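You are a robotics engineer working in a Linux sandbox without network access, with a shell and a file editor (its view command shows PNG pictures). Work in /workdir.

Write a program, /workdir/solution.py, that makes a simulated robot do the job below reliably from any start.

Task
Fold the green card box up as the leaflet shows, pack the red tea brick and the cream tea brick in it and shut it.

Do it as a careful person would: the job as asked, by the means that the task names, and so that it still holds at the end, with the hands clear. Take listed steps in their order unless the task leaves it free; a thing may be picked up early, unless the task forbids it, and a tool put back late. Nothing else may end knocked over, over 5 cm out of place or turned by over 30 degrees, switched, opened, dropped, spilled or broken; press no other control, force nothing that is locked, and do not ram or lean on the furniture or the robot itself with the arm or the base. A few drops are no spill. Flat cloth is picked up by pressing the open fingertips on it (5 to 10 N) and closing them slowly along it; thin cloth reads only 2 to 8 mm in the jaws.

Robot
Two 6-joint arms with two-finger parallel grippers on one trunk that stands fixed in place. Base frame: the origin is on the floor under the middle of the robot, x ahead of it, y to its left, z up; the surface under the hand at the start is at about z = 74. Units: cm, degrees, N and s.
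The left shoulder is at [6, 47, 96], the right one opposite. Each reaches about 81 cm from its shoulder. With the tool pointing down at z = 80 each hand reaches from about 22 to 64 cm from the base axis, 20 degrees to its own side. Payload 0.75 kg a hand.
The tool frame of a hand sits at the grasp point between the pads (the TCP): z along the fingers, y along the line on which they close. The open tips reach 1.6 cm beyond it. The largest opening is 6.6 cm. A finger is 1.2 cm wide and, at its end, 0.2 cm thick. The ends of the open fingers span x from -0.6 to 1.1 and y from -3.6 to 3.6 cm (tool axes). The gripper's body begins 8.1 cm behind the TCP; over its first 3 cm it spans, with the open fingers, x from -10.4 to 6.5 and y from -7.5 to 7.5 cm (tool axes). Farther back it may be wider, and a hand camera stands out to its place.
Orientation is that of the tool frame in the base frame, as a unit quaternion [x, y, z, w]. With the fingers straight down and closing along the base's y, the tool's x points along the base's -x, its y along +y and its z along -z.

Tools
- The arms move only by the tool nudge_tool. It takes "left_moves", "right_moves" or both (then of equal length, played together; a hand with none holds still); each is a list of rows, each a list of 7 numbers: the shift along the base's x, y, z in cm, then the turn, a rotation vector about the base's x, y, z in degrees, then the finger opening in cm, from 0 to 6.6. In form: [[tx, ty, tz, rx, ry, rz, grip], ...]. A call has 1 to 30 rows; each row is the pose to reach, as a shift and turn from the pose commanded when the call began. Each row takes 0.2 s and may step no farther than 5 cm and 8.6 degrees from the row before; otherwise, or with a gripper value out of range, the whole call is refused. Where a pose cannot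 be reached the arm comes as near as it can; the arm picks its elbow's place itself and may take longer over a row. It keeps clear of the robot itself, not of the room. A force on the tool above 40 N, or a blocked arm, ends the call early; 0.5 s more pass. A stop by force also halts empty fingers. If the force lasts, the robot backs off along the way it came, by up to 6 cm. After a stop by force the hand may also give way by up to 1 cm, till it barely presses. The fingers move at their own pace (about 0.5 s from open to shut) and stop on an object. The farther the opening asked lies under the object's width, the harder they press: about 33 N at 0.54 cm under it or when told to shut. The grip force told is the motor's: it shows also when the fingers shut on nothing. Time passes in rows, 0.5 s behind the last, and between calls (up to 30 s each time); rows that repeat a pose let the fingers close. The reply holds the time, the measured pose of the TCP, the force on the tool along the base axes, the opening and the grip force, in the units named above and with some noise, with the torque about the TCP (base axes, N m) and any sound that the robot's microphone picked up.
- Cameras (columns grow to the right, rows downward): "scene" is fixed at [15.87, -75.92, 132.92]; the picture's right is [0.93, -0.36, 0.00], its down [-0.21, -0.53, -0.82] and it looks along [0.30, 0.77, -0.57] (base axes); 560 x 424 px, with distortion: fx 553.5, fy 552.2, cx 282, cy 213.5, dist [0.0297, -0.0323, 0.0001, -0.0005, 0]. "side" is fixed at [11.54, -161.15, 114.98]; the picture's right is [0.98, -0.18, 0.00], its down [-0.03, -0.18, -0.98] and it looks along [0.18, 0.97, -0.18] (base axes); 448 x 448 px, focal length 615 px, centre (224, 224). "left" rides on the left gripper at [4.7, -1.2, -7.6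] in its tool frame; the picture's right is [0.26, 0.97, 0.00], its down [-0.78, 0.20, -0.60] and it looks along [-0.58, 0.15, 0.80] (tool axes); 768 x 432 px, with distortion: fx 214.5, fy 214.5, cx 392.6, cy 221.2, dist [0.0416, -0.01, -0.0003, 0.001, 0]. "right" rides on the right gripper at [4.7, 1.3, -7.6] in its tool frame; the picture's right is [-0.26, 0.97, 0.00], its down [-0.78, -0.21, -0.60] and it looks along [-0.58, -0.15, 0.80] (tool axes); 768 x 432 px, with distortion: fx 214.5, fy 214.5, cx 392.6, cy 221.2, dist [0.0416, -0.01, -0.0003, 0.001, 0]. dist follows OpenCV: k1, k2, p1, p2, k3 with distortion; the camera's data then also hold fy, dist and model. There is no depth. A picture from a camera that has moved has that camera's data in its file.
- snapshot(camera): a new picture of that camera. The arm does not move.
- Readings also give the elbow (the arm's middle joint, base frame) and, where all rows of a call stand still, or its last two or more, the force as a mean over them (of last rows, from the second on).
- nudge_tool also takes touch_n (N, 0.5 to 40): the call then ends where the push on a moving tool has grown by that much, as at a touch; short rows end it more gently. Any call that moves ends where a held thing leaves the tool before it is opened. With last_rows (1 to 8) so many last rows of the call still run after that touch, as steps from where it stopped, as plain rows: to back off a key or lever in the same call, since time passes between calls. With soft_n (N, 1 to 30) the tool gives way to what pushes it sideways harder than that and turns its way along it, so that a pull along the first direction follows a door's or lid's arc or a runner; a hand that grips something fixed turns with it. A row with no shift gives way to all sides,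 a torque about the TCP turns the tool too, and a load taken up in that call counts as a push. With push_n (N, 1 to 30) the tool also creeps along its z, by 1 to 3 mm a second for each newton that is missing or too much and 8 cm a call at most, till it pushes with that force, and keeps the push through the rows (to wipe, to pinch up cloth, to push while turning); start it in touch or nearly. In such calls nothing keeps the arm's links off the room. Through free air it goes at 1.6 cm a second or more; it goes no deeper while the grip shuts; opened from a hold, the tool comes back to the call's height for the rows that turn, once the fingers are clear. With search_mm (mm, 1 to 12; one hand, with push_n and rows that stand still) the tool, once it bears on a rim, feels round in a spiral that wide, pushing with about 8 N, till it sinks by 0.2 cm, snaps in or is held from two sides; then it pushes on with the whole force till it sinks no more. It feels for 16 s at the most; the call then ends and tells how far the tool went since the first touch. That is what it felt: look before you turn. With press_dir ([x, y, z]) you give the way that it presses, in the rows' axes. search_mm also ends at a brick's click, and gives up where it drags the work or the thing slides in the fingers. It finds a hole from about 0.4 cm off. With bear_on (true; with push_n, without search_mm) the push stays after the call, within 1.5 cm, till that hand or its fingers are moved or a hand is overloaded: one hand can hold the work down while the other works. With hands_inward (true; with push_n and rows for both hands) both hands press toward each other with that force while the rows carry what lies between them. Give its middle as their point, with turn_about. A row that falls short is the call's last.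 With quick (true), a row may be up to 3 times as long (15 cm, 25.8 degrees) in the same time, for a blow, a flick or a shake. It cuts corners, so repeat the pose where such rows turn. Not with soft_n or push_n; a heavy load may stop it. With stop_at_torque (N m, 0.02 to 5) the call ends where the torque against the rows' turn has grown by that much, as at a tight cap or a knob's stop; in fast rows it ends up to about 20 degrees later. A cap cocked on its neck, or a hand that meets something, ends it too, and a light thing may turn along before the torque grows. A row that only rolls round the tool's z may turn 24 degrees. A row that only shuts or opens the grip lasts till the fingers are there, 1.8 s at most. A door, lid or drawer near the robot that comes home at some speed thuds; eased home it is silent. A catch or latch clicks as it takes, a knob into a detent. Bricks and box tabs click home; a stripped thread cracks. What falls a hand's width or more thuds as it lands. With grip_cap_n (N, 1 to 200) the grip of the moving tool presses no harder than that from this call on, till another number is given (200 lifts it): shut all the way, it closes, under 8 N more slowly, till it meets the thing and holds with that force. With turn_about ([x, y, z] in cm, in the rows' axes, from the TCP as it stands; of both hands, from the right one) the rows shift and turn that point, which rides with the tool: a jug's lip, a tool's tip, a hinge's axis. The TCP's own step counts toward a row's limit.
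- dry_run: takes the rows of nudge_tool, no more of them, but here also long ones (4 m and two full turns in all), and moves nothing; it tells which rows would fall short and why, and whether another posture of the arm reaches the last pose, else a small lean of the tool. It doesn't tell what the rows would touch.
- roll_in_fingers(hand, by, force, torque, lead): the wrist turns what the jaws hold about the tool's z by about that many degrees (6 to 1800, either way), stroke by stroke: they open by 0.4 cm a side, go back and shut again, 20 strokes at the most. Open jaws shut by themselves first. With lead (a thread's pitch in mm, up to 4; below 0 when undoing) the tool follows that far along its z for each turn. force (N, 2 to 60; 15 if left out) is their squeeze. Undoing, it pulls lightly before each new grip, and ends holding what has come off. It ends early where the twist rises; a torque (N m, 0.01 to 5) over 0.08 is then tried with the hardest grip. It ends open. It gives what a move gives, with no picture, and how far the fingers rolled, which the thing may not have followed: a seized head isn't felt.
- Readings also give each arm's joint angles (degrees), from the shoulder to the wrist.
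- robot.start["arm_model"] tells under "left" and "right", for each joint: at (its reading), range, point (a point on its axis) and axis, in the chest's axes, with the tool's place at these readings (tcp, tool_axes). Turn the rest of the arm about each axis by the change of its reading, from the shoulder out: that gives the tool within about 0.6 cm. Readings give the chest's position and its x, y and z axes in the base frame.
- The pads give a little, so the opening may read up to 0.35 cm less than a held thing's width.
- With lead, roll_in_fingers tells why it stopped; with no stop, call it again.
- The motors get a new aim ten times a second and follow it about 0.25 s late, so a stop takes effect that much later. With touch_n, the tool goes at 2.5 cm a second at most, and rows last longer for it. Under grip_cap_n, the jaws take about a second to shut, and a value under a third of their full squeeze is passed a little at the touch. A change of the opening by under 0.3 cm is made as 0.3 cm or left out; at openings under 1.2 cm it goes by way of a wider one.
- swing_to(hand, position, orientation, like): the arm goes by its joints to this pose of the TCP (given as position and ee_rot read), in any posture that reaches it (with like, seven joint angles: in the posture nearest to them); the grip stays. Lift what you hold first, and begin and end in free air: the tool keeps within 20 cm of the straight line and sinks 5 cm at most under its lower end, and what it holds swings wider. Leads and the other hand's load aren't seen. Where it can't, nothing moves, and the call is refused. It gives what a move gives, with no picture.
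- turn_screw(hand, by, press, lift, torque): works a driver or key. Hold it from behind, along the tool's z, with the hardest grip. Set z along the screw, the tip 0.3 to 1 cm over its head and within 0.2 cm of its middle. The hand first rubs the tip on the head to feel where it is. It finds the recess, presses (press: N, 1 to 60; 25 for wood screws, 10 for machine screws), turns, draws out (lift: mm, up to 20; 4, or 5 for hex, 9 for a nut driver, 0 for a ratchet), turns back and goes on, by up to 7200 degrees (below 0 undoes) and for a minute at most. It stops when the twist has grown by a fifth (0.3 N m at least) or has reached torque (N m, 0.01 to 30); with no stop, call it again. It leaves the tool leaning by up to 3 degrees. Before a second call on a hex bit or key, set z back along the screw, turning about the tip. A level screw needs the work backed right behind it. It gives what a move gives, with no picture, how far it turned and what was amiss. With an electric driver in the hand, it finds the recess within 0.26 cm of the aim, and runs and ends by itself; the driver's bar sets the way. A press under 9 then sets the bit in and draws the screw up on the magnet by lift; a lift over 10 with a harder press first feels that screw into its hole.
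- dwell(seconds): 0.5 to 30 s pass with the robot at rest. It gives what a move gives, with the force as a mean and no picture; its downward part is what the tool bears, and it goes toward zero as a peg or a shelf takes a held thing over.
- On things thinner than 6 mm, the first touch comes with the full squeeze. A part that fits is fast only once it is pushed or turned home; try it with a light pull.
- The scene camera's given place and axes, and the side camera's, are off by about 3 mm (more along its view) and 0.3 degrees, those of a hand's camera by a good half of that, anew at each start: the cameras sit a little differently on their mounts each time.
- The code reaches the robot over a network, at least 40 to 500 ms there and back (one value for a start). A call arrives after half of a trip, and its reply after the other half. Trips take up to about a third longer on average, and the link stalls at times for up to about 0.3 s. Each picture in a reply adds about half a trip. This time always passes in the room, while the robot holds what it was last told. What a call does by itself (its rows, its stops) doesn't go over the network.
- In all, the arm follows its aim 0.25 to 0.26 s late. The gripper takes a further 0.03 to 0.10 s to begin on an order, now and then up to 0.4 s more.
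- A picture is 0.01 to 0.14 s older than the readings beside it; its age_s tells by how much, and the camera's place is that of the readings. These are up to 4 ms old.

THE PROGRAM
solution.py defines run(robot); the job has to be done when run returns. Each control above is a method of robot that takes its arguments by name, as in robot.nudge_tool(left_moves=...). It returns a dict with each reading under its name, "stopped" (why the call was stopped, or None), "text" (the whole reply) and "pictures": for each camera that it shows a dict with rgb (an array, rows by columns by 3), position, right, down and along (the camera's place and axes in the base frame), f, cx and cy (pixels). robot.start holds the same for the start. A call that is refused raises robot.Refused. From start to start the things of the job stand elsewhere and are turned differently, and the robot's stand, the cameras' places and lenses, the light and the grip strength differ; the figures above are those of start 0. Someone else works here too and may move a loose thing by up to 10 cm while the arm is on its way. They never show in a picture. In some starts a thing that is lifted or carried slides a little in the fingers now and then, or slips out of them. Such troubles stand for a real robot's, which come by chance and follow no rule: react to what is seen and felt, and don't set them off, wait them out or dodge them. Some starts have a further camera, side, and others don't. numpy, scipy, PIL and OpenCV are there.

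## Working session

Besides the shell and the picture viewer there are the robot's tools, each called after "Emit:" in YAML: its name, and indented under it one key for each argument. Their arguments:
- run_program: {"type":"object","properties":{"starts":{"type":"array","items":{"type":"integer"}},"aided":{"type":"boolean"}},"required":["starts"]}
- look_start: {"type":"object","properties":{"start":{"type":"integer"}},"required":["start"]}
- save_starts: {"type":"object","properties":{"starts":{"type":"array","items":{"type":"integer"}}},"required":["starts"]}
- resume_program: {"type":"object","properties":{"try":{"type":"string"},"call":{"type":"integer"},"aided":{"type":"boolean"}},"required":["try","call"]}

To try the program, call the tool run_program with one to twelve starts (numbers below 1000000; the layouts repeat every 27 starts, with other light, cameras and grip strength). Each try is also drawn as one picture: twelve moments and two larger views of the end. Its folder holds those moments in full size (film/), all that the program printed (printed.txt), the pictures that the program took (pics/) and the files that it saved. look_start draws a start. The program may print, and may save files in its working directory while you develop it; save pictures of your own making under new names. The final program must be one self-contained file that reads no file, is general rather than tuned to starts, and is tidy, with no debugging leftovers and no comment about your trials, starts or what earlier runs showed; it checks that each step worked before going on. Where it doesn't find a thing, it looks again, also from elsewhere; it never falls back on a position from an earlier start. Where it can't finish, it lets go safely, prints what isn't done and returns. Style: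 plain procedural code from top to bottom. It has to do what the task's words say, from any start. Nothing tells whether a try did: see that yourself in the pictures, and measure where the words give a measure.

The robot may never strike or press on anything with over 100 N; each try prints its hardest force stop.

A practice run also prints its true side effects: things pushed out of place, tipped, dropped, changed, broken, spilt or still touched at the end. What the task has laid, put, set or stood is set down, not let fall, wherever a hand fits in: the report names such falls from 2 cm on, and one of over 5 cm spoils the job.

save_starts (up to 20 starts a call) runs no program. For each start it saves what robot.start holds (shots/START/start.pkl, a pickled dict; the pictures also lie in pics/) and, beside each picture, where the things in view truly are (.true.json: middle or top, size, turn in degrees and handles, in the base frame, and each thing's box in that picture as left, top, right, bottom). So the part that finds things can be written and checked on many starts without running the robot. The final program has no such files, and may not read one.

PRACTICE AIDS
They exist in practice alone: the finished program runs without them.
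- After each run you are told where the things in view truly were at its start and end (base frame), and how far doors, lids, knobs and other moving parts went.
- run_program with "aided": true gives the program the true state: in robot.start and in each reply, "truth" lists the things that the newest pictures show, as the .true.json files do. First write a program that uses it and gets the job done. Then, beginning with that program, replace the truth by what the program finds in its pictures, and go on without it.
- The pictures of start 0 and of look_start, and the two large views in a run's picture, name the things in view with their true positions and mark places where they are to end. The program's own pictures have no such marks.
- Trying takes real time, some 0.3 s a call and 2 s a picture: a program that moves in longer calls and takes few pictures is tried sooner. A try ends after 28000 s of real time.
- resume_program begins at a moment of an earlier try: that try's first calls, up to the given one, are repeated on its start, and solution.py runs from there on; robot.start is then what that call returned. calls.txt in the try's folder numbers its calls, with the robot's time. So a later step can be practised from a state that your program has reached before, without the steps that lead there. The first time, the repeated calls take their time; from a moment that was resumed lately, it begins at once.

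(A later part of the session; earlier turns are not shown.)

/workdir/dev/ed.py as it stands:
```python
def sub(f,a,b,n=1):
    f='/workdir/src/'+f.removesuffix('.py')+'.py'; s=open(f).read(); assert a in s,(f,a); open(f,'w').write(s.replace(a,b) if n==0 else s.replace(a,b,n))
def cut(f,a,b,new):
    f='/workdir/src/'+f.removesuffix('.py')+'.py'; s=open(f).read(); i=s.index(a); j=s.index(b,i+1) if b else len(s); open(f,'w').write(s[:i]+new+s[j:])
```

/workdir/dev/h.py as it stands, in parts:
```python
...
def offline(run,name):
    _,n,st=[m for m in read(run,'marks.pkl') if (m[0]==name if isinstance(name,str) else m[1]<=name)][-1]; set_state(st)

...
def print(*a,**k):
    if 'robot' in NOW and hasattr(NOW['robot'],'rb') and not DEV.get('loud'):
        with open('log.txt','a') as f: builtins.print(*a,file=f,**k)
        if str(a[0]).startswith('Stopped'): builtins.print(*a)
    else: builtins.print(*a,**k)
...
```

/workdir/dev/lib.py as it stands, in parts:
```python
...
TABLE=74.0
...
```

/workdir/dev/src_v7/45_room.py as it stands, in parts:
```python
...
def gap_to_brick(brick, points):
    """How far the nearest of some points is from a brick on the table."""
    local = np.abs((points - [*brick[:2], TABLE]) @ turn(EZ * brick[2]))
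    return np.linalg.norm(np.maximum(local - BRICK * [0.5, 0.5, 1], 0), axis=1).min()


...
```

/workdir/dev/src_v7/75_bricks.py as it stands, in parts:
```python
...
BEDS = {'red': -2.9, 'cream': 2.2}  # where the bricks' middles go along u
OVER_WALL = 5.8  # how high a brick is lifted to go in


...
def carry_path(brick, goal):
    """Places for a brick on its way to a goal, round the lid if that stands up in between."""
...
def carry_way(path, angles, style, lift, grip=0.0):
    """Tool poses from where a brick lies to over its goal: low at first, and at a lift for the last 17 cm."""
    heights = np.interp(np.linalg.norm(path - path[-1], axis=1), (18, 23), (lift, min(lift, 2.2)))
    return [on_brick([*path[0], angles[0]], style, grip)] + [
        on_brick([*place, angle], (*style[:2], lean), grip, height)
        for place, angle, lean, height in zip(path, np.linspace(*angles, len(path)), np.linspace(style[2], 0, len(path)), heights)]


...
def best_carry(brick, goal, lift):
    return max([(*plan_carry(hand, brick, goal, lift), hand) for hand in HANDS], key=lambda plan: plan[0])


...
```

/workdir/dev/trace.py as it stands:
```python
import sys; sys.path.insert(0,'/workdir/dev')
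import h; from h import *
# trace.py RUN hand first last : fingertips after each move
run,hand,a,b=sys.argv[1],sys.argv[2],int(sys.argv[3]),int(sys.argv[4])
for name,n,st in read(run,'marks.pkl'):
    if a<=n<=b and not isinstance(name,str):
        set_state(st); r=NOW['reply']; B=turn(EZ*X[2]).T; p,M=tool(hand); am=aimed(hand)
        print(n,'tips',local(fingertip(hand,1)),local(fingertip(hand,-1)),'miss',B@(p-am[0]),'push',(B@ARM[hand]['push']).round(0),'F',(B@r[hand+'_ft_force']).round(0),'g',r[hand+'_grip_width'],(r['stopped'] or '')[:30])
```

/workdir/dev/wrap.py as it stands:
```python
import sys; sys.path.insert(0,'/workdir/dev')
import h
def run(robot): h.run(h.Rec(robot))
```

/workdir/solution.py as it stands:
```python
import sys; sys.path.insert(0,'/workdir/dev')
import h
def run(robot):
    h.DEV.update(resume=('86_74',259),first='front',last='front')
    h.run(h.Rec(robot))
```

```bash
cd /workdir; python3 dev/trace.py 86_61 right 34 67 | cut -c1-170; ls runs/086_start61/pics | sed -n 10,30p | tr '\n' ' '; ls runs/086_start61/film; cat dev/show.py | head -30
```

```text
35 tips [25.29  1.43  3.97] [30.6  -2.41  3.08] miss [-0.14 -0.15 -0.1 ] push [0. 0. 0.] F [-0. -2.  2.] g 6.61 
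36 tips [25.23  1.47  1.68] [30.56 -2.34  0.77] miss [-0.18 -0.1   0.1 ] push [0. 0. 0.] F [-2. -8.  2.] g 6.61 
37 tips [26.16  0.9   1.46] [29.73 -1.65  0.84] miss [-0.13 -0.04  0.03] push [0. 0. 0.] F [-0. -8.  2.] g 4.44 
38 tips [ 41.28 -11.48   3.11] [ 45.07 -13.72   3.1 ] miss [-0.23  0.08  0.04] push [0. 0. 0.] F [ 3.  6. -2.] g 4.41 
39 tips [ 41.58 -11.63   3.08] [ 45.33 -13.88   3.11] miss [ 0.05 -0.04  0.03] push [0. 0. 0.] F [ 2.  5. -3.] g 4.38 
40 tips [ 41.97 -11.4    2.69] [ 45.68 -13.64   2.71] miss [0.4  0.16 0.83] push [0. 0. 0.] F [-1. -2.  7.] g 4.34 
41 tips [26.49  0.9   1.48] [29.97 -1.64  0.9 ] miss [ 0.14 -0.02  0.22] push [0. 0. 0.] F [-2. -9.  2.] g 4.34 
42 tips [26.22  1.19  1.53] [30.25 -1.75  0.85] miss [0.14 0.06 0.22] push [0. 0. 0.] F [-1. -6.  1.] g 5.04 
43 tips [26.    0.93  8.18] [30.05 -1.99  7.52] miss [-0.06 -0.18 -0.16] push [0. 0. 0.] F [ 0.  0. -3.] g 5.04 
44 tips [25.37  1.43  8.38] [30.68 -2.42  7.51] miss [-0.06 -0.14 -0.07] push [0. 0. 0.] F [ 0.  1. -3.] g 6.61 
45 tips [ 20.08 -39.25  25.48] [ 26.07 -42.03  25.48] miss [-0.06 -0.02  0.22] push [0. 0. 0.] F [1. 4. 1.] g 6.61 
46 tips [ 20.06 -39.31  25.45] [ 26.06 -42.09  25.45] miss [-0.07 -0.07  0.19] push [0. 0. 0.] F [1. 4. 1.] g 6.61 
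48 tips [ 20.12 -39.35  25.42] [ 26.12 -42.13  25.43] miss [-0.1  -0.1   0.16] push [0. 0. 0.] F [0. 3. 0.] g 6.61 
49 tips [ 31.81 -10.9    9.33] [ 37.89 -13.5    9.34] miss [ 0.05 -0.02  0.13] push [0. 0. 0.] F [-2. -5.  0.] g 6.61 
51 tips [23.56 -4.23  8.52] [29.98 -5.81  8.51] miss [-0.21 -0.01  0.01] push [0. 0. 0.] F [-3. -9.  0.] g 6.61 
53 tips [25.6   1.57  7.35] [30.92 -2.24  6.42] miss [-0.01 -0.07 -0.23] push [0. 0. 0.] F [ 3. 10. -2.] g 6.61 
55 tips [25.84  1.31  3.82] [31.07 -2.63  2.95] miss [ 0.02 -0.35 -0.23] push [0. 0. 0.] F [ 0. -2.  2.] g 6.61 
56 tips [25.78  1.62  4.2 ] [31.04 -2.27  3.26] miss [-0.01 -0.05  0.1 ] push [0. 0. 0.] F [1. 3. 1.] g 6.61 
57 tips [25.73  1.98  1.96] [30.97 -1.94  1.01] miss [-0.07  0.3   0.35] push [0. 0. 0.] F [-1. -9.  3.] g 6.61 
58 tips [26.6   1.51  1.94] [30.07 -1.07  1.29] miss [-0.09  0.48  0.48] push [0. 0. 0.] F [ 0. -5.  2.] g 4.38 
59 tips [ 44.16 -14.61   3.17] [ 47.77 -17.09   3.17] miss [0.27 0.18 0.1 ] push [0. 0. 0.] F [ 4.  6. -3.] g 4.38 
60 tips [ 43.66 -14.76   2.87] [ 47.3  -17.19   2.87] miss [-0.2   0.07 -0.2 ] push [0. 0. 0.] F [ 4.  5. -4.] g 4.38 
61 tips [ 43.76 -14.71   3.08] [ 47.39 -17.18   3.09] miss [-0.11  0.1   0.02] push [0. 0. 0.] F [ 4.  6. -3.] g 4.38 
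62 tips [ 43.87 -14.86   2.1 ] [ 47.47 -17.34   2.13] miss [-0.02 -0.04  0.25] push [0. 0. 0.] F [-2. -3.  1.] g 4.38 
63 tips [ 44.2  -14.61   1.62] [ 47.76 -17.09   1.61] miss [0.28 0.17 0.93] push [ 0.  0. -2.] F [-4. -5.  8.] g 4.34 
64 tips [ 43.98 -14.41   1.24] [ 48.12 -17.27   1.27] miss [0.35 0.19 0.59] push [0. 0. 0.] F [-1. -1. -1.] g 5.04 
65 tips [ 43.86 -14.54   7.91] [ 48.02 -17.39   7.94] miss [0.24 0.08 0.26] push [0. 0. 0.] F [ 0.  0. -3.] g 5.04 
66 tips [ 43.14 -14.09   7.95] [ 48.59 -17.83   7.96] miss [0.18 0.08 0.29] push [0. 0. 0.] F [-1. -0. -2.] g 6.61 
004_left.png 007_left.json 007_left.png 011_right.json 011_right.png 013_right.json 013_right.png 016_scene.json 016_scene.png 019_right.json 019_right.png 022_right.json 022_right.png 026_right.json 026_right.png 030_left.json 030_left.png 034_left.json 034_left.png 038_left.json 038_left.png 00_0s.png
01_35s.png
02_93s.png
03_139s.png
04_198s.png
05_277s.png
06_440s.png
07_611s.png
08_768s.png
09_898s.png
10_1068s.png
11_1247s.png
import sys; sys.path.insert(0,'/workdir/dev')
from rec import *
# show.py RUN cams idx... [-s scale] [-c cols] [-r x0,y0,x1,y1] [-f firstcall]
a=sys.argv[1:]
def opt(k,d):
    if k in a:
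        i=a.index(k); v=a[i+1]; del a[i:i+2]; return v
    return d
sc=float(opt('-s',1)); cols=int(opt('-c',2)); crop=opt('-r',None); out=opt('-o','/workdir/v.png'); first=int(opt('-f',0)); last=int(opt('-l',99999))
L=[(n,x) for n,x in enumerate(read(a[0])) if x[0]=='snapshot' and x[1]['camera'] in a[1].split(',') and first<=n<=last]
if a[2:]: L=[(n,x) for n,x in L if str(n) in a[2:]]
ims=[]
for n,x in L:
    cam=x[1]['camera']; im=unpack(x[2])['pictures'][cam]['rgb'][:,:,::-1]
    if cam in('left','right'): im=im[::-1,::-1]
    if crop: x0,y0,x1,y1=map(int,crop.split(',')); im=im[y0:y1,x0:x1]
    im=cv2.resize(im,None,fx=sc,fy=sc,interpolation=cv2.INTER_CUBIC if sc>1 else cv2.INTER_AREA)
    cv2.putText(im,f'#{n}',(4,16),0,0.55,(0,255,255),2); ims.append(im)
H=max(i.shape[0] for i in ims); Wd=max(i.shape[1] for i in ims)
ims=[cv2.copyMakeBorder(i,0,H-i.shape[0],0,Wd-i.shape[1],0) for i in ims]
while len(ims)%cols: ims.append(ims[0]*0)
cv2.imwrite(out,np.vstack([np.hstack(ims[i:i+cols]) for i in range(0,len(ims),cols)]))
print([n for n,x in L])
```

Emit:
resume_program:
  try: "086_start74"
  call: 259
  aided: true

```text
start 74: the program ran to its end; ended at 862 s after 136 calls; force stops 0; side effects: none; picture: runs/088_start74/film.png
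truly, at the start (base frame, cm): green card box middle [40.9, 8.6, 74.1], turned 14.0 degrees; tea brick middle [40.4, -22.4, 74.8], turned -54.0 degrees; green card box inside top [40.9, 8.8, 74.3], turned 14.0 degrees; tea brick middle [54.5, -25.3, 74.8], turned -113.0 degrees; green card box left side middle [31.5, 6.4, 74.1], turned to 0.0 degrees (shut 90.0, open 0.0); green card box left front ear middle [33.7, -2.5, 74.1], turned to -0.0 degrees (shut 90.0, open 0.0); green card box left back ear middle [29.4, 15.0, 74.1], turned to 0.0 degrees (shut 90.0, open 0.0); green card box front wall middle [43.1, -0.1, 74.1], turned to -0.0 degrees (shut 90.0, open 0.0); green card box back wall middle [38.8, 17.4, 74.1], turned to -0.0 degrees (shut 90.0, open 0.0); green card box wall top middle [43.6, -2.4, 74.1], turned to -0.0 degrees (shut 90.0, open 0.0); green card box inner wall middle [44.2, -4.7, 74.1], turned to 0.0 degrees (shut 90.0, open 0.0); green card box right side middle [50.4, 10.9, 74.1], turned to 0.0 degrees (shut 90.0, open 0.0); green card box left lid wing middle [28.3, 23.8, 74.1], turned to 0.0 degrees (shut 90.0, open 0.0); green card box right front ear middle [52.5, 2.1, 74.1], turned to -0.0 degrees (shut 90.0, open 0.0); green card box right back ear middle [48.3, 19.6, 74.1], turned to 0.0 degrees (shut 90.0, open 0.0); green card box lid middle [36.8, 25.6, 74.1], turned to 0.0 degrees (shut 90.0, open 0.0)
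truly, at the end (base frame, cm): green card box middle [40.0, 5.5, 74.2], turned 38.0 degrees; tea brick middle [40.4, -22.4, 74.8], turned -54.0 degrees; green card box inside top [39.9, 5.7, 74.3], turned 38.0 degrees; tea brick middle [54.5, -25.3, 74.8], turned -113.0 degrees; green card box lid flap middle [24.3, 25.6, 74.2], turned to 0.0 degrees (shut 90.0, open 0.0); green card box right lid wing middle [36.0, 24.8, 74.2], turned to 0.1 degrees (shut 90.0, open 0.0); green card box lid middle [29.3, 19.3, 74.2], turned to 0.1 degrees (shut 90.0, open 0.0); green card box right back ear middle [40.1, 14.1, 76.2], turned to 87.3 degrees (shut 90.0, open 0.0); green card box left lid wing middle [22.2, 14.1, 74.2], turned to 0.2 degrees (shut 90.0, open 0.0); green card box back wall middle [34.4, 12.6, 74.2], turned to -0.1 degrees (shut 90.0, open 0.0); green card box left back ear middle [31.6, 7.5, 76.2], turned to 87.3 degrees (shut 90.0, open 0.0); green card box right side middle [46.0, 10.3, 76.2], turned to 88.6 degrees (shut 90.0, open 0.0); green card box left side middle [33.9, 0.8, 76.2], turned to 88.6 degrees (shut 90.0, open 0.0); green card box left front ear middle [40.0, -2.8, 76.3], turned to 89.5 degrees (shut 90.0, open 0.0); green card box wall top middle [44.0, 0.3, 78.3], turned to 80.7 degrees (shut 90.0, open 0.0); green card box right front ear middle [48.1, 3.5, 76.3], turned to 89.5 degrees (shut 90.0, open 0.0)
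truly, parts that move: green card box left side turns from 90 (shut) to 0 (open) degrees: 0 at the start, 0 to 91.7 on the way, 88.6 at the end; green card box left front ear turns from 90 (shut) to 0 (open) degrees: -0 at the start, -0 to 98.2 on the way, 89.5 at the end; green card box left back ear turns from 90 (shut) to 0 (open) degrees: 0 at the start, 0 to 87.7 on the way, 87.3 at the end; green card box front wall turns from 90 (shut) to 0 (open) degrees: -0 at the start, -0 to 91.4 on the way, 89.3 at the end; green card box back wall turns from 90 (shut) to 0 (open) degrees: -0 at the start, -0.1 to 2.7 on the way, -0.1 at the end; green card box wall top turns from 90 (shut) to 0 (open) degrees: -0 at the start, -0.1 to 109.1 on the way, 80.7 at the end; green card box inner wall turns from 90 (shut) to 0 (open) degrees: 0 at the start, -4.1 to 107.2 on the way, 98.1 at the end; green card box right side turns from 90 (shut) to 0 (open) degrees: 0 at the start, 0 to 91.5 on the way, 88.6 at the end
```

```bash
cd /workdir; grep -E "^(3[4-9]|4[0-4]|5[4-9]|6[0-7]) " runs/086_start61/calls.txt | tr '\n' ';'; python3 - <<'EOF'
import cv2,numpy as np
ims=[cv2.resize(cv2.imread(f'runs/086_start61/film/{n}.png')[180:400,320:560],None,fx=1.6,fy=1.6) for n in ('02_93s','03_139s','04_198s')]
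cv2.imwrite('v1.png',np.hstack(ims))
EOF
python3 dev/show.py 86_61 right 34 54 67 -s 0.55 -c 3; python3 -c "
import cv2,numpy as np
a=cv2.imread('/workdir/v1.png');b=cv2.imread('/workdir/v.png');b=cv2.resize(b,(a.shape[1],int(b.shape[0]*a.shape[1]/b.shape[1])));cv2.imwrite('/workdir/v.png',np.vstack([a,b]))"
```

```text
34 99.8 s snapshot;35 101.8 s nudge_tool;36 103.8 s nudge_tool;37 105.7 s nudge_tool;38 111.2 s nudge_tool;39 113.1 s nudge_tool;40 114.6 s nudge_tool;41 120.4 s nudge_tool;42 121.7 s nudge_tool;43 124.4 s nudge_tool;44 125.9 s nudge_tool;54 152.0 s snapshot;55 154.1 s nudge_tool;56 156.0 s nudge_tool;57 157.9 s nudge_tool;58 160.0 s nudge_tool;59 165.5 s nudge_tool;60 167.4 s nudge_tool;61 169.4 s nudge_tool;62 170.9 s nudge_tool;63 172.4 s nudge_tool;64 173.7 s nudge_tool;65 176.4 s nudge_tool;66 177.9 s nudge_tool;67 178.4 s snapshot;[34, 54, 67]
```

View /workdir/v.png

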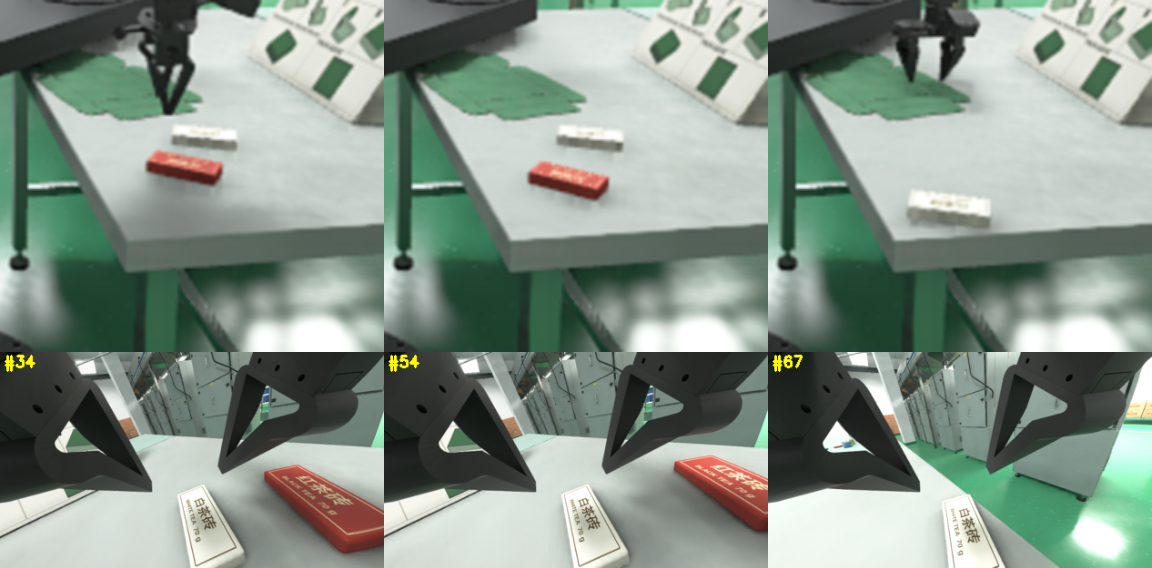

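```bash
cd /workdir; python3 - <<'EOF'
import sys; sys.path.insert(0,'dev')
from ed import *
sub('75_bricks','''    """Tool poses from where a brick lies to over its goal: low at first, and at a lift for the last 17 cm."""
    heights = np.interp(np.linalg.norm(path - path[-1], axis=1), (18, 23), (lift, min(lift, 2.2)))
''','''    """Tool poses from where a brick lies to over its goal: low, but higher by the other brick and near the goal."""
    heights = np.interp(np.linalg.norm(path - path[-1], axis=1), (18, 23), (lift, min(lift, 2.2)))
    for brick in BRICKS.values():
        near = np.array([gap_to_brick(brick, np.array([[*place, TABLE]])) < 8 for place in path])
        if np.linalg.norm(brick[:2] - path[0]) > 3:
            heights[near] = np.maximum(heights[near], OVER_BRICK)
''')
sub('75_bricks','''OVER_WALL = 5.8  # how high a brick is lifted to go in
''','''OVER_WALL, OVER_BRICK = 5.8, 4.0  # how high a brick is lifted to go in, and to pass the other one
''')
EOF
cp dev/wrap.py solution.py; python3 - <<'EOF'
import sys; sys.path.insert(0,'/workdir/dev')
import h; from h import *
offline('86_61',53)
b=BRICKS['cream']; goal=np.array([62,-24,22.35])
_, brick, style, hand = best_carry(b, goal, 2.4)
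for p in carry_way(carry_path(brick, goal), (brick[2], goal[2]), style, 2.4): print(p[0])
EOF
grep -v "^#[0-9]* [lr] " runs/088_start74/log.txt | cut -c1-150
```

```text
[55.65 -1.69 76.62]
[55.65 -1.69 78.82]
[56.23 -3.94 78.86]
[56.8  -6.2  78.93]
[57.38 -8.45 80.53]
[ 57.96 -10.71  80.5 ]
[ 58.54 -12.96  80.48]
[ 59.11 -15.22  80.45]
[ 59.69 -17.47  80.42]
[ 60.27 -19.73  80.39]
[ 60.84 -21.98  80.36]
[ 61.42 -24.24  80.33]
== mark make the front wall call 259
#274 held is 4/6/5
#281 lift is 61/7/5
#297 hem (55, 8, 7) ahead -0.89 hold -0.9
#298 hem (57, 12, 10) ahead -0.93 hold -1.8
#299 hem (58, 16, 12) ahead -0.58 hold -1.8
#301 hem (59, 20, 12) ahead -0.35 hold -1.8 is 58/21/12
#302 hem (59, 25, 12) ahead -0.09 hold -1.8
#304 hem (57, 32, 11) ahead 0.31 hold -1.5 is 67/24/9
#305 hem (51, 43, 11) ahead 1.92 hold 3.7
#307 hem (40, 60, 11) ahead 2.87 hold 7.0 is 89/18/3
#309 hem (6, 106, 10) ahead 4.08 hold 7.0 is 91/30/4
#311 hem (8, 60, 5) ahead 0.54 hold 7.0 is 20/44/8
#328 hem (55, 8, 7) ahead -1.13 hold -1.6
#329 hem (57, 12, 10) ahead -1.04 hold -2.9
#330 hem (58, 16, 12) ahead -0.31 hold -2.9
#332 hem (59, 20, 12) ahead 0.05 hold -2.9 is 62/32/-3
#333 hem (59, 25, 12) ahead 0.55 hold -1.9
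#335 hem (57, 32, 11) ahead 0.87 hold 0.1 is 73/31/-4
#336 hem (51, 43, 11) ahead 1.08 hold 2.8
#338 hem (40, 60, 11) ahead -0.48 hold 2.8 is 40/67/5
#340 hem (6, 106, 10) ahead -0.36 hold 2.8 is 9/109/5
#342 hem (8, 60, 5) ahead -0.16 hold 2.8 is 11/61/1
#362 raised is 84/57/1
#366 roll 95 tip [ 3.52 -0.41  3.64] is 89/96/8
#372 roll 130 tip [ 3.96 -0.44  1.98] is 90/99/34
#375 roll 172 tip [ 5.08 -0.33  1.29] is 88/97/60
#378 squeeze 16 g 2.04 clicks 0 is 88/96/62 tilt 3
#381 stroke g 2.58 clicks 0 is 91/77/87
#386 squeeze 22 g 0.95 clicks 0 is 90/71/106
#389 stroke g 1.32 clicks 2 is 91/80/101
```

```bash
cd /workdir; for r in runs/080_* runs/086_*; do echo $r $(grep -h "hem (6, 106\|hem (8, 60" $r/log.txt | awk '{print $7, $NF}' | tr '\n' '|') $(grep -c squeeze $r/log.txt); done
```

```text
runs/080_start54 0.46 14/105/5|0.25 12/60/2| 2
runs/080_start56 0.00 8/110/6|0.06 10/61/2| 2
runs/080_start58 -0.20 7/111/6|-0.31 6/65/2| 1
runs/080_start59 0.45 12/105/6|0.15 9/62/2| 2
runs/080_start61 0
runs/080_start62 0.65 13/105/6|0.23 9/62/2| 2
runs/080_start63 0.56 15/105/5|0.54 14/57/2| 2
runs/080_start64 0.37 14/103/6|0.20 12/59/2| 2
runs/080_start67 0.51 13/104/6|0.30 10/60/2| 2
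runs/080_start68 0.55 16/103/5|0.25 11/60/2| 2
runs/086_start61 0
runs/086_start65 0.46 12/106/5|0.02 7/64/2| 2
runs/086_start66 0.59 14/103/6|0.29 10/60/2| 2
runs/086_start69 0
runs/086_start70 0.59 15/104/5|0.14 10/61/2| 2
runs/086_start72 0.63 13/104/6|0.25 9/61/2| 2
runs/086_start73 3.55 58/71/1|-0.09 12/58/2| 3
runs/086_start74 0
runs/086_start75 0
runs/086_start76 0.13 15/104/6|0.18 14/58/2| 2
runs/086_start77 0.51 15/104/5|0.03 8/63/2| 2
runs/086_start80 0
```

Emit:
run_program:
  starts: [115,123,128,129,134,100,103,106,109,112,120,125]
  aided: false

```text
start 115: the program ran to its end; ended at 1562 s after 693 calls; force stops 0; side effects: none; picture: runs/089_start115/film.png
truly, at the start (base frame, cm): green card box middle [32.4, 14.6, 74.1], turned 57.0 degrees; tea brick middle [57.6, -12.3, 74.8], turned -172.0 degrees; green card box inside top [32.3, 14.7, 74.3], turned 57.0 degrees; tea brick middle [55.6, -0.6, 74.8], turned -158.0 degrees; green card box right side middle [37.8, 22.8, 74.1], turned to 0.0 degrees (shut 90.0, open 0.0); green card box right back ear middle [30.3, 27.6, 74.1], turned to 0.0 degrees (shut 90.0, open 0.0); green card box right front ear middle [45.4, 17.7, 74.1], turned to -0.0 degrees (shut 90.0, open 0.0); box leaflet middle [64.3, 42.4, 87.3], turned -49.0 degrees; green card box left front ear middle [34.8, 1.5, 74.1], turned to -0.0 degrees (shut 90.0, open 0.0); green card box left side middle [27.1, 6.5, 74.1], turned to 0.0 degrees (shut 90.0, open 0.0); green card box right lid wing middle [22.4, 31.6, 74.1], turned to 0.0 degrees (shut 90.0, open 0.0); green card box back wall middle [24.9, 19.5, 74.1], turned to -0.0 degrees (shut 90.0, open 0.0); green card box front wall middle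 [40.0, 9.7, 74.1], turned to -0.0 degrees (shut 90.0, open 0.0); green card box wall top middle [42.0, 8.4, 74.1], turned to -0.0 degrees (shut 90.0, open 0.0); green card box left back ear middle [19.7, 11.4, 74.1], turned to 0.0 degrees (shut 90.0, open 0.0); green card box inner wall middle [43.9, 7.1, 74.1], turned to 0.0 degrees (shut 90.0, open 0.0)
truly, at the end (base frame, cm): green card box middle [43.7, 8.8, 74.1], turned 20.0 degrees; tea brick middle [42.4, 12.5, 75.1], turned -160.0 degrees; green card box inside top [43.6, 9.0, 74.3], turned 20.0 degrees; tea brick middle [44.4, 7.3, 75.1], turned -160.0 degrees; green card box left back ear middle [36.4, 13.2, 76.2], turned to 89.3 degrees (shut 90.0, open 0.0); green card box back wall middle [41.3, 15.4, 76.2], turned to 87.0 degrees (shut 90.0, open 0.0); green card box right back ear middle [46.4, 16.8, 76.2], turned to 89.3 degrees (shut 90.0, open 0.0); green card box lid middle [43.4, 9.5, 78.1], turned to 93.9 degrees (shut 90.0, open 0.0); green card box left lid wing middle [36.8, 6.9, 76.6], turned to 93.8 degrees (shut 90.0, open 0.0); green card box left side middle [36.5, 6.2, 76.2], turned to 89.6 degrees (shut 90.0, open 0.0); green card box right lid wing middle [50.2, 11.7, 76.6], turned to 94.3 degrees (shut 90.0, open 0.0); green card box right side middle [50.9, 11.4, 76.2], turned to 89.6 degrees (shut 90.0, open 0.0); box leaflet middle [64.3, 42.4, 87.3], turned -49.0 degrees; green card box wall top middle [45.9, 2.6, 78.3], turned to 81.4 degrees (shut 90.0, open 0.0); green card box lid flap middle [45.6, 3.4, 76.4], turned to 85.5 degrees (shut 90.0, open 0.0); green card box inner wall middle [45.8, 3.0, 76.3], turned to 97.5 degrees (shut 90.0, open 0.0)
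truly, parts that move: green card box right side turns from 90 (shut) to 0 (open) degrees: 0 at the start, 0 to 137.6 on the way, 89.6 at the end; green card box right back ear turns from 90 (shut) to 0 (open) degrees: 0 at the start, -6.9 to 146.6 on the way, 89.3 at the end; green card box right front ear turns from 90 (shut) to 0 (open) degrees: -0 at the start, -6.9 to 145.8 on the way, 89.5 at the end; green card box left front ear turns from 90 (shut) to 0 (open) degrees: -0 at the start, -1 to 140 on the way, 89.5 at the end; green card box left side turns from 90 (shut) to 0 (open) degrees: 0 at the start, 0 to 134.7 on the way, 89.6 at the end; green card box right lid wing turns from 90 (shut) to 0 (open) degrees: 0 at the start, 0 to 158.9 on the way, 94.3 at the end; green card box back wall turns from 90 (shut) to 0 (open) degrees: -0 at the start, -0.3 to 90.7 on the way, 87 at the end; green card box front wall turns from 90 (shut) to 0 (open) degrees: -0 at the start, -3.1 to 90.8 on the way, 89.3 at the end

start 123: the program ran to its end; ended at 1517 s after 681 calls; force stops 0; side effects: none; picture: runs/089_start123/film.png
truly, at the start (base frame, cm): green card box middle [44.3, 1.5, 74.1], turned -8.0 degrees; tea brick middle [42.3, -27.4, 74.8], turned -71.0 degrees; green card box inside top [44.3, 1.7, 74.3], turned -8.0 degrees; tea brick middle [58.2, -27.2, 74.8], turned -93.0 degrees; green card box left side middle [34.6, 2.8, 74.1], turned to 0.0 degrees (shut 90.0, open 0.0); green card box left back ear middle [35.9, 11.6, 74.1], turned to 0.0 degrees (shut 90.0, open 0.0); green card box left front ear middle [33.4, -6.2, 74.1], turned to -0.0 degrees (shut 90.0, open 0.0); green card box back wall middle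 [45.5, 10.4, 74.1], turned to -0.0 degrees (shut 90.0, open 0.0); green card box front wall middle [43.0, -7.4, 74.1], turned to -0.0 degrees (shut 90.0, open 0.0); green card box wall top middle [42.7, -9.8, 74.1], turned to -0.0 degrees (shut 90.0, open 0.0); green card box left lid wing middle [38.0, 20.2, 74.1], turned to 0.0 degrees (shut 90.0, open 0.0); green card box inner wall middle [42.4, -12.1, 74.1], turned to 0.0 degrees (shut 90.0, open 0.0); green card box right side middle [53.9, 0.2, 74.1], turned to 0.0 degrees (shut 90.0, open 0.0); green card box lid middle [46.6, 18.7, 74.1], turned to 0.0 degrees (shut 90.0, open 0.0); green card box right back ear middle [55.1, 9.0, 74.1], turned to 0.0 degrees (shut 90.0, open 0.0); green card box right front ear middle [52.6, -8.9, 74.1], turned to -0.0 degrees (shut 90.0, open 0.0)
truly, at the end (base frame, cm): green card box middle [43.6, 6.5, 74.1], turned 19.0 degrees; tea brick middle [42.1, 10.3, 75.1], turned 18.0 degrees; green card box inside top [43.6, 6.7, 74.3], turned 19.0 degrees; tea brick middle [44.3, 4.7, 75.1], turned -161.0 degrees; green card box left back ear middle [36.5, 11.1, 76.2], turned to 89.3 degrees (shut 90.0, open 0.0); green card box back wall middle [41.4, 13.2, 76.2], turned to 87.0 degrees (shut 90.0, open 0.0); green card box right back ear middle [46.6, 14.5, 76.2], turned to 89.3 degrees (shut 90.0, open 0.0); green card box lid middle [43.4, 7.2, 78.0], turned to 94.8 degrees (shut 90.0, open 0.0); green card box left lid wing middle [36.7, 4.7, 76.5], turned to 93.2 degrees (shut 90.0, open 0.0); green card box left side middle [36.4, 4.1, 76.2], turned to 89.6 degrees (shut 90.0, open 0.0); green card box right lid wing middle [50.3, 9.3, 76.5], turned to 91.1 degrees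 (shut 90.0, open 0.0); green card box right side middle [50.9, 9.0, 76.2], turned to 89.6 degrees (shut 90.0, open 0.0); green card box left front ear middle [40.9, -1.4, 76.2], turned to 89.5 degrees (shut 90.0, open 0.0); green card box wall top middle [45.8, 0.3, 78.3], turned to 84.0 degrees (shut 90.0, open 0.0); green card box lid flap middle [45.5, 1.1, 76.2], turned to 84.7 degrees (shut 90.0, open 0.0); green card box inner wall middle [45.6, 0.6, 76.3], turned to 95.0 degrees (shut 90.0, open 0.0)
truly, parts that move: green card box left side turns from 90 (shut) to 0 (open) degrees: 0 at the start, 0 to 134.9 on the way, 89.6 at the end; green card box left back ear turns from 90 (shut) to 0 (open) degrees: 0 at the start, -1.3 to 146.4 on the way, 89.3 at the end; green card box left front ear turns from 90 (shut) to 0 (open) degrees: -0 at the start, -1.3 to 143.8 on the way, 89.5 at the end; green card box back wall turns from 90 (shut) to 0 (open) degrees: -0 at the start, -0.8 to 90.7 on the way, 87 at the end; green card box front wall turns from 90 (shut) to 0 (open) degrees: -0 at the start, -2.9 to 90.8 on the way, 89.3 at the end; green card box wall top turns from 90 (shut) to 0 (open) degrees: -0 at the start, -0.2 to 107 on the way, 84 at the end; green card box left lid wing turns from 90 (shut) to 0 (open) degrees: 0 at the start, 0 to 157.7 on the way, 93.2 at the end; green card box inner wall turns from 90 (shut) to 0 (open) degrees: 0 at the start, 0 to 106.1 on the way, 95 at the end

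start 128: the program ran to its end; ended at 1550 s after 721 calls; force stops 1, the hardest at 40 N; side effects: none; picture: runs/089_start128/film.png
truly, at the start (base frame, cm): green card box middle [40.9, 8.6, 74.1], turned 14.0 degrees; tea brick middle [40.4, -22.4, 74.8], turned -54.0 degrees; green card box inside top [40.9, 8.8, 74.3], turned 14.0 degrees; tea brick middle [54.5, -25.3, 74.8], turned -113.0 degrees; green card box left side middle [31.5, 6.3, 74.1], turned to 0.0 degrees (shut 90.0, open 0.0); green card box left back ear middle [29.4, 15.0, 74.1], turned to 0.0 degrees (shut 90.0, open 0.0); green card box left front ear middle [33.7, -2.5, 74.1], turned to -0.0 degrees (shut 90.0, open 0.0); green card box back wall middle [38.8, 17.4, 74.1], turned to -0.0 degrees (shut 90.0, open 0.0); green card box left lid wing middle [28.3, 23.8, 74.1], turned to 0.0 degrees (shut 90.0, open 0.0); green card box inner wall middle [44.2, -4.7, 74.1], turned to 0.0 degrees (shut 90.0, open 0.0); green card box front wall middle [43.1, -0.1, 74.1], turned to -0.0 degrees (shut 90.0, open 0.0); green card box wall top middle [43.6, -2.4, 74.1], turned to -0.0 degrees (shut 90.0, open 0.0); green card box lid middle [36.8, 25.6, 74.1], turned to 0.0 degrees (shut 90.0, open 0.0); green card box right side middle [50.4, 10.9, 74.1], turned to 0.0 degrees (shut 90.0, open 0.0); green card box right back ear middle [48.3, 19.6, 74.1], turned to 0.0 degrees (shut 90.0, open 0.0); green card box right front ear middle [52.5, 2.0, 74.1], turned to -0.0 degrees (shut 90.0, open 0.0)
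truly, at the end (base frame, cm): green card box middle [43.4, 7.7, 74.1], turned 14.0 degrees; tea brick middle [42.1, 11.4, 75.1], turned 14.0 degrees; green card box inside top [43.3, 7.9, 74.3], turned 14.0 degrees; tea brick middle [43.7, 6.0, 75.1], turned 14.0 degrees; green card box left back ear middle [36.6, 12.8, 76.2], turned to 89.3 degrees (shut 90.0, open 0.0); green card box back wall middle [41.7, 14.5, 76.2], turned to 87.4 degrees (shut 90.0, open 0.0); green card box right back ear middle [46.9, 15.4, 76.2], turned to 89.3 degrees (shut 90.0, open 0.0); green card box lid middle [43.2, 8.4, 77.9], turned to 95.5 degrees (shut 90.0, open 0.0); green card box left lid wing middle [36.4, 6.5, 76.4], turned to 94.4 degrees (shut 90.0, open 0.0); green card box left side middle [35.9, 5.8, 76.2], turned to 89.6 degrees (shut 90.0, open 0.0); green card box right lid wing middle [50.1, 9.9, 76.4], turned to 95.2 degrees (shut 90.0, open 0.0); green card box right side middle [50.8, 9.6, 76.2], turned to 89.6 degrees (shut 90.0, open 0.0); green card box wall top middle [45.0, 1.3, 78.3], turned to 82.0 degrees (shut 90.0, open 0.0); green card box left front ear middle [40.0, 0.1, 76.2], turned to 89.5 degrees (shut 90.0, open 0.0); green card box lid flap middle [44.8, 2.1, 76.0], turned to 84.0 degrees (shut 90.0, open 0.0); green card box inner wall middle [44.9, 1.7, 76.3], turned to 96.9 degrees (shut 90.0, open 0.0)
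truly, parts that move: green card box left side turns from 90 (shut) to 0 (open) degrees: 0 at the start, 0 to 139 on the way, 89.6 at the end; green card box left back ear turns from 90 (shut) to 0 (open) degrees: 0 at the start, -9.8 to 147.1 on the way, 89.3 at the end; green card box left front ear turns from 90 (shut) to 0 (open) degrees: -0 at the start, -9.8 to 145.4 on the way, 89.5 at the end; green card box back wall turns from 90 (shut) to 0 (open) degrees: -0 at the start, -0.7 to 90.7 on the way, 87.4 at the end; green card box left lid wing turns from 90 (shut) to 0 (open) degrees: 0 at the start, 0 to 159.6 on the way, 94.4 at the end; green card box inner wall turns from 90 (shut) to 0 (open) degrees: 0 at the start, 0 to 100.8 on the way, 96.9 at the end; green card box front wall turns from 90 (shut) to 0 (open) degrees: -0 at the start, -2.9 to 91.2 on the way, 89.3 at the end; green card box wall top turns from 90 (shut) to 0 (open) degrees: -0 at the start, -0.2 to 101.3 on the way, 82 at the end

start 129: the program ran to its end; ended at 1441 s after 693 calls; force stops 0; side effects: none; picture: runs/089_start129/film.png
truly, at the start (base frame, cm): green card box middle [37.3, 22.4, 74.1], turned 22.0 degrees; tea brick middle [50.6, 2.3, 74.8], turned -117.0 degrees; green card box inside top [37.3, 22.5, 74.3], turned 22.0 degrees; tea brick middle [42.0, -4.5, 74.8], turned 135.0 degrees; green card box right back ear middle [42.9, 34.3, 74.1], turned to 0.0 degrees (shut 90.0, open 0.0); green card box back wall middle [33.9, 30.7, 74.1], turned to -0.0 degrees (shut 90.0, open 0.0); green card box right lid wing middle [38.7, 42.0, 74.1], turned to 0.0 degrees (shut 90.0, open 0.0); green card box right side middle [46.3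, 26.0, 74.1], turned to 0.0 degrees (shut 90.0, open 0.0); green card box lid middle [30.7, 38.5, 74.1], turned to 0.0 degrees (shut 90.0, open 0.0); box leaflet middle [56.5, 48.4, 87.3], turned -50.0 degrees; green card box left back ear middle [25.0, 26.9, 74.1], turned to 0.0 degrees (shut 90.0, open 0.0); green card box left lid wing middle [22.5, 35.4, 74.1], turned to 0.0 degrees (shut 90.0, open 0.0); green card box lid flap middle [27.7, 45.9, 74.1], turned to 0.0 degrees (shut 90.0, open 0.0); green card box left side middle [28.3, 18.7, 74.1], turned to 0.0 degrees (shut 90.0, open 0.0); green card box right front ear middle [49.8, 17.6, 74.1], turned to -0.0 degrees (shut 90.0, open 0.0); green card box front wall middle [40.7, 14.1, 74.1], turned to -0.0 degrees (shut 90.0, open 0.0)
truly, at the end (base frame, cm): green card box middle [43.7, 6.3, 74.1], turned 19.0 degrees; tea brick middle [42.6, 9.9, 75.1], turned -161.0 degrees; green card box inside top [43.7, 6.5, 74.3], turned 19.0 degrees; tea brick middle [44.2, 4.6, 75.1], turned 19.0 degrees; green card box left back ear middle [36.5, 10.8, 76.2], turned to 89.3 degrees (shut 90.0, open 0.0); green card box back wall middle [41.4, 12.9, 76.2], turned to 86.9 degrees (shut 90.0, open 0.0); green card box right back ear middle [46.6, 14.3, 76.2], turned to 89.3 degrees (shut 90.0, open 0.0); box leaflet middle [56.5, 48.4, 87.3], turned -50.0 degrees; green card box lid middle [43.5, 7.0, 78.2], turned to 93.2 degrees (shut 90.0, open 0.0); green card box left lid wing middle [36.9, 4.4, 76.7], turned to 93.9 degrees (shut 90.0, open 0.0); green card box left side middle [36.5, 3.8, 76.2], turned to 89.6 degrees (shut 90.0, open 0.0); green card box right lid wing middle [50.3, 9.1, 76.7], turned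 to 93.8 degrees (shut 90.0, open 0.0); green card box right side middle [51.0, 8.8, 76.2], turned to 89.6 degrees (shut 90.0, open 0.0); green card box left front ear middle [41.1, -1.6, 76.2], turned to 89.5 degrees (shut 90.0, open 0.0); green card box wall top middle [45.9, 0.1, 78.3], turned to 80.7 degrees (shut 90.0, open 0.0); green card box lid flap middle [45.6, 0.8, 76.6], turned to 86.2 degrees (shut 90.0, open 0.0)
truly, parts that move: green card box right back ear turns from 90 (shut) to 0 (open) degrees: 0 at the start, -11.3 to 146.4 on the way, 89.3 at the end; green card box back wall turns from 90 (shut) to 0 (open) degrees: -0 at the start, -0.9 to 90.8 on the way, 86.9 at the end; green card box right lid wing turns from 90 (shut) to 0 (open) degrees: 0 at the start, 0 to 158.2 on the way, 93.8 at the end; green card box right side turns from 90 (shut) to 0 (open) degrees: 0 at the start, 0 to 141.1 on the way, 89.6 at the end; green card box lid turns from 90 (shut) to 0 (open) degrees: 0 at the start, -0.3 to 93.2 on the way, 93.2 at the end; green card box left back ear turns from 90 (shut) to 0 (open) degrees: 0 at the start, -8.7 to 147.1 on the way, 89.3 at the end; green card box left lid wing turns from 90 (shut) to 0 (open) degrees: 0 at the start, 0 to 158.4 on the way, 93.9 at the end; green card box lid flap turns from 90 (shut) to 0 (open) degrees: 0 at the start, 0 to 118.9 on the way, 86.2 at the end

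start 134: the program ran to its end; ended at 2046 s after 941 calls; force stops 0; side effects: none; picture: runs/089_start134/film.png
truly, at the start (base frame, cm): green card box middle [34.7, 14.0, 74.1], turned 62.0 degrees; tea brick middle [53.5, -14.7, 74.8], turned 51.0 degrees; green card box inside top [34.5, 14.0, 74.3], turned 62.0 degrees; tea brick middle [62.1, 17.1, 74.8], turned 142.0 degrees; green card box right side middle [39.3, 22.5, 74.1], turned to 0.0 degrees (shut 90.0, open 0.0); green card box right back ear middle [31.5, 26.7, 74.1], turned to 0.0 degrees (shut 90.0, open 0.0); green card box back wall middle [26.8, 18.2, 74.1], turned to -0.0 degrees (shut 90.0, open 0.0); green card box right front ear middle [47.4, 18.1, 74.1], turned to -0.0 degrees (shut 90.0, open 0.0); green card box front wall middle [42.6, 9.7, 74.1], turned to -0.0 degrees (shut 90.0, open 0.0); green card box right lid wing middle [23.3, 30.1, 74.1], turned to 0.0 degrees (shut 90.0, open 0.0); green card box wall top middle [44.7, 8.5, 74.1], turned to 0.0 degrees (shut 90.0, open 0.0); green card box lid middle [19.4, 22.3, 74.1], turned to 0.0 degrees (shut 90.0, open 0.0); green card box left side middle [30.1, 5.4, 74.1], turned to 0.0 degrees (shut 90.0, open 0.0); green card box left back ear middle [22.3, 9.7, 74.1], turned to 0.0 degrees (shut 90.0, open 0.0); green card box inner wall middle [46.8, 7.4, 74.1], turned to 0.0 degrees (shut 90.0, open 0.0); green card box left front ear middle [38.1, 1.1, 74.1], turned to -0.0 degrees (shut 90.0, open 0.0)
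truly, at the end (base frame, cm): green card box middle [43.2, 5.8, 74.1], turned 22.0 degrees; tea brick middle [41.7, 9.1, 75.1], turned 20.0 degrees; green card box inside top [43.1, 6.0, 74.3], turned 22.0 degrees; tea brick middle [44.2, 3.8, 75.1], turned -159.0 degrees; green card box back wall middle [40.6, 12.3, 76.2], turned to 86.9 degrees (shut 90.0, open 0.0); green card box left back ear middle [35.8, 9.9, 76.2], turned to 89.3 degrees (shut 90.0, open 0.0); green card box right back ear middle [45.7, 13.9, 76.2], turned to 89.3 degrees (shut 90.0, open 0.0); green card box lid middle [42.9, 6.5, 78.2], turned to 93.3 degrees (shut 90.0, open 0.0); box leaflet middle [61.1, 42.6, 87.3], turned -53.0 degrees; green card box left lid wing middle [36.4, 3.6, 76.7], turned to 91.6 degrees (shut 90.0, open 0.0); green card box left side middle [36.1, 3.0, 76.2], turned to 89.6 degrees (shut 90.0, open 0.0); green card box right lid wing middle [49.6, 8.9, 76.7], turned to 92.4 degrees (shut 90.0, open 0.0); green card box right side middle [50.3, 8.7, 76.2], turned to 89.6 degrees (shut 90.0, open 0.0); green card box left front ear middle [40.9, -2.2, 76.2], turned to 89.5 degrees (shut 90.0, open 0.0); green card box wall top middle [45.7, -0.3, 78.3], turned to 80.8 degrees (shut 90.0, open 0.0); green card box lid flap middle [45.4, 0.5, 76.6], turned to 86.1 degrees (shut 90.0, open 0.0)
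truly, parts that move: green card box right side turns from 90 (shut) to 0 (open) degrees: 0 at the start, 0 to 137.1 on the way, 89.6 at the end; green card box right back ear turns from 90 (shut) to 0 (open) degrees: 0 at the start, -5.9 to 146.1 on the way, 89.3 at the end; green card box back wall turns from 90 (shut) to 0 (open) degrees: -0 at the start, -1 to 90.7 on the way, 86.9 at the end; green card box right front ear turns from 90 (shut) to 0 (open) degrees: -0 at the start, -5.9 to 146.3 on the way, 89.5 at the end; green card box front wall turns from 90 (shut) to 0 (open) degrees: -0 at the start, -2.7 to 93.8 on the way, 89.4 at the end; green card box right lid wing turns from 90 (shut) to 0 (open) degrees: 0 at the start, 0 to 158.7 on the way, 92.4 at the end; green card box wall top turns from 90 (shut) to 0 (open) degrees: 0 at the start, -0.2 to 104.7 on the way, 80.8 at the end; green card box lid turns from 90 (shut) to 0 (open) degrees: 0 at the start, -0.4 to 95.3 on the way, 93.3 at the end

start 100: the program ran to its end; ended at 1459 s after 685 calls; force stops 0; side effects: none; picture: runs/089_start100/film.png
truly, at the start (base frame, cm): green card box middle [35.7, 18.2, 74.1], turned 71.0 degrees; tea brick middle [53.0, -0.8, 74.8], turned -149.0 degrees; green card box inside top [35.6, 18.3, 74.3], turned 71.0 degrees; tea brick middle [60.3, -17.8, 74.8], turned -140.0 degrees; green card box right side middle [38.8, 27.4, 74.1], turned to 0.0 degrees (shut 90.0, open 0.0); green card box right front ear middle [47.5, 24.5, 74.1], turned to -0.0 degrees (shut 90.0, open 0.0); green card box front wall middle [44.2, 15.3, 74.1], turned to -0.0 degrees (shut 90.0, open 0.0); green card box right back ear middle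 [30.4, 30.2, 74.1], turned to 0.0 degrees (shut 90.0, open 0.0); green card box wall top middle [46.5, 14.6, 74.1], turned to -0.0 degrees (shut 90.0, open 0.0); green card box back wall middle [27.2, 21.1, 74.1], turned to -0.0 degrees (shut 90.0, open 0.0); green card box inner wall middle [48.7, 13.8, 74.1], turned to 0.0 degrees (shut 90.0, open 0.0); box leaflet middle [63.6, 38.9, 87.3], turned -59.0 degrees; green card box left side middle [32.6, 9.0, 74.1], turned to 0.0 degrees (shut 90.0, open 0.0); green card box left front ear middle [41.3, 6.1, 74.1], turned to -0.0 degrees (shut 90.0, open 0.0); green card box right lid wing middle [21.8, 32.1, 74.1], turned to 0.0 degrees (shut 90.0, open 0.0); green card box lid middle [19.2, 23.8, 74.1], turned to 0.0 degrees (shut 90.0, open 0.0)
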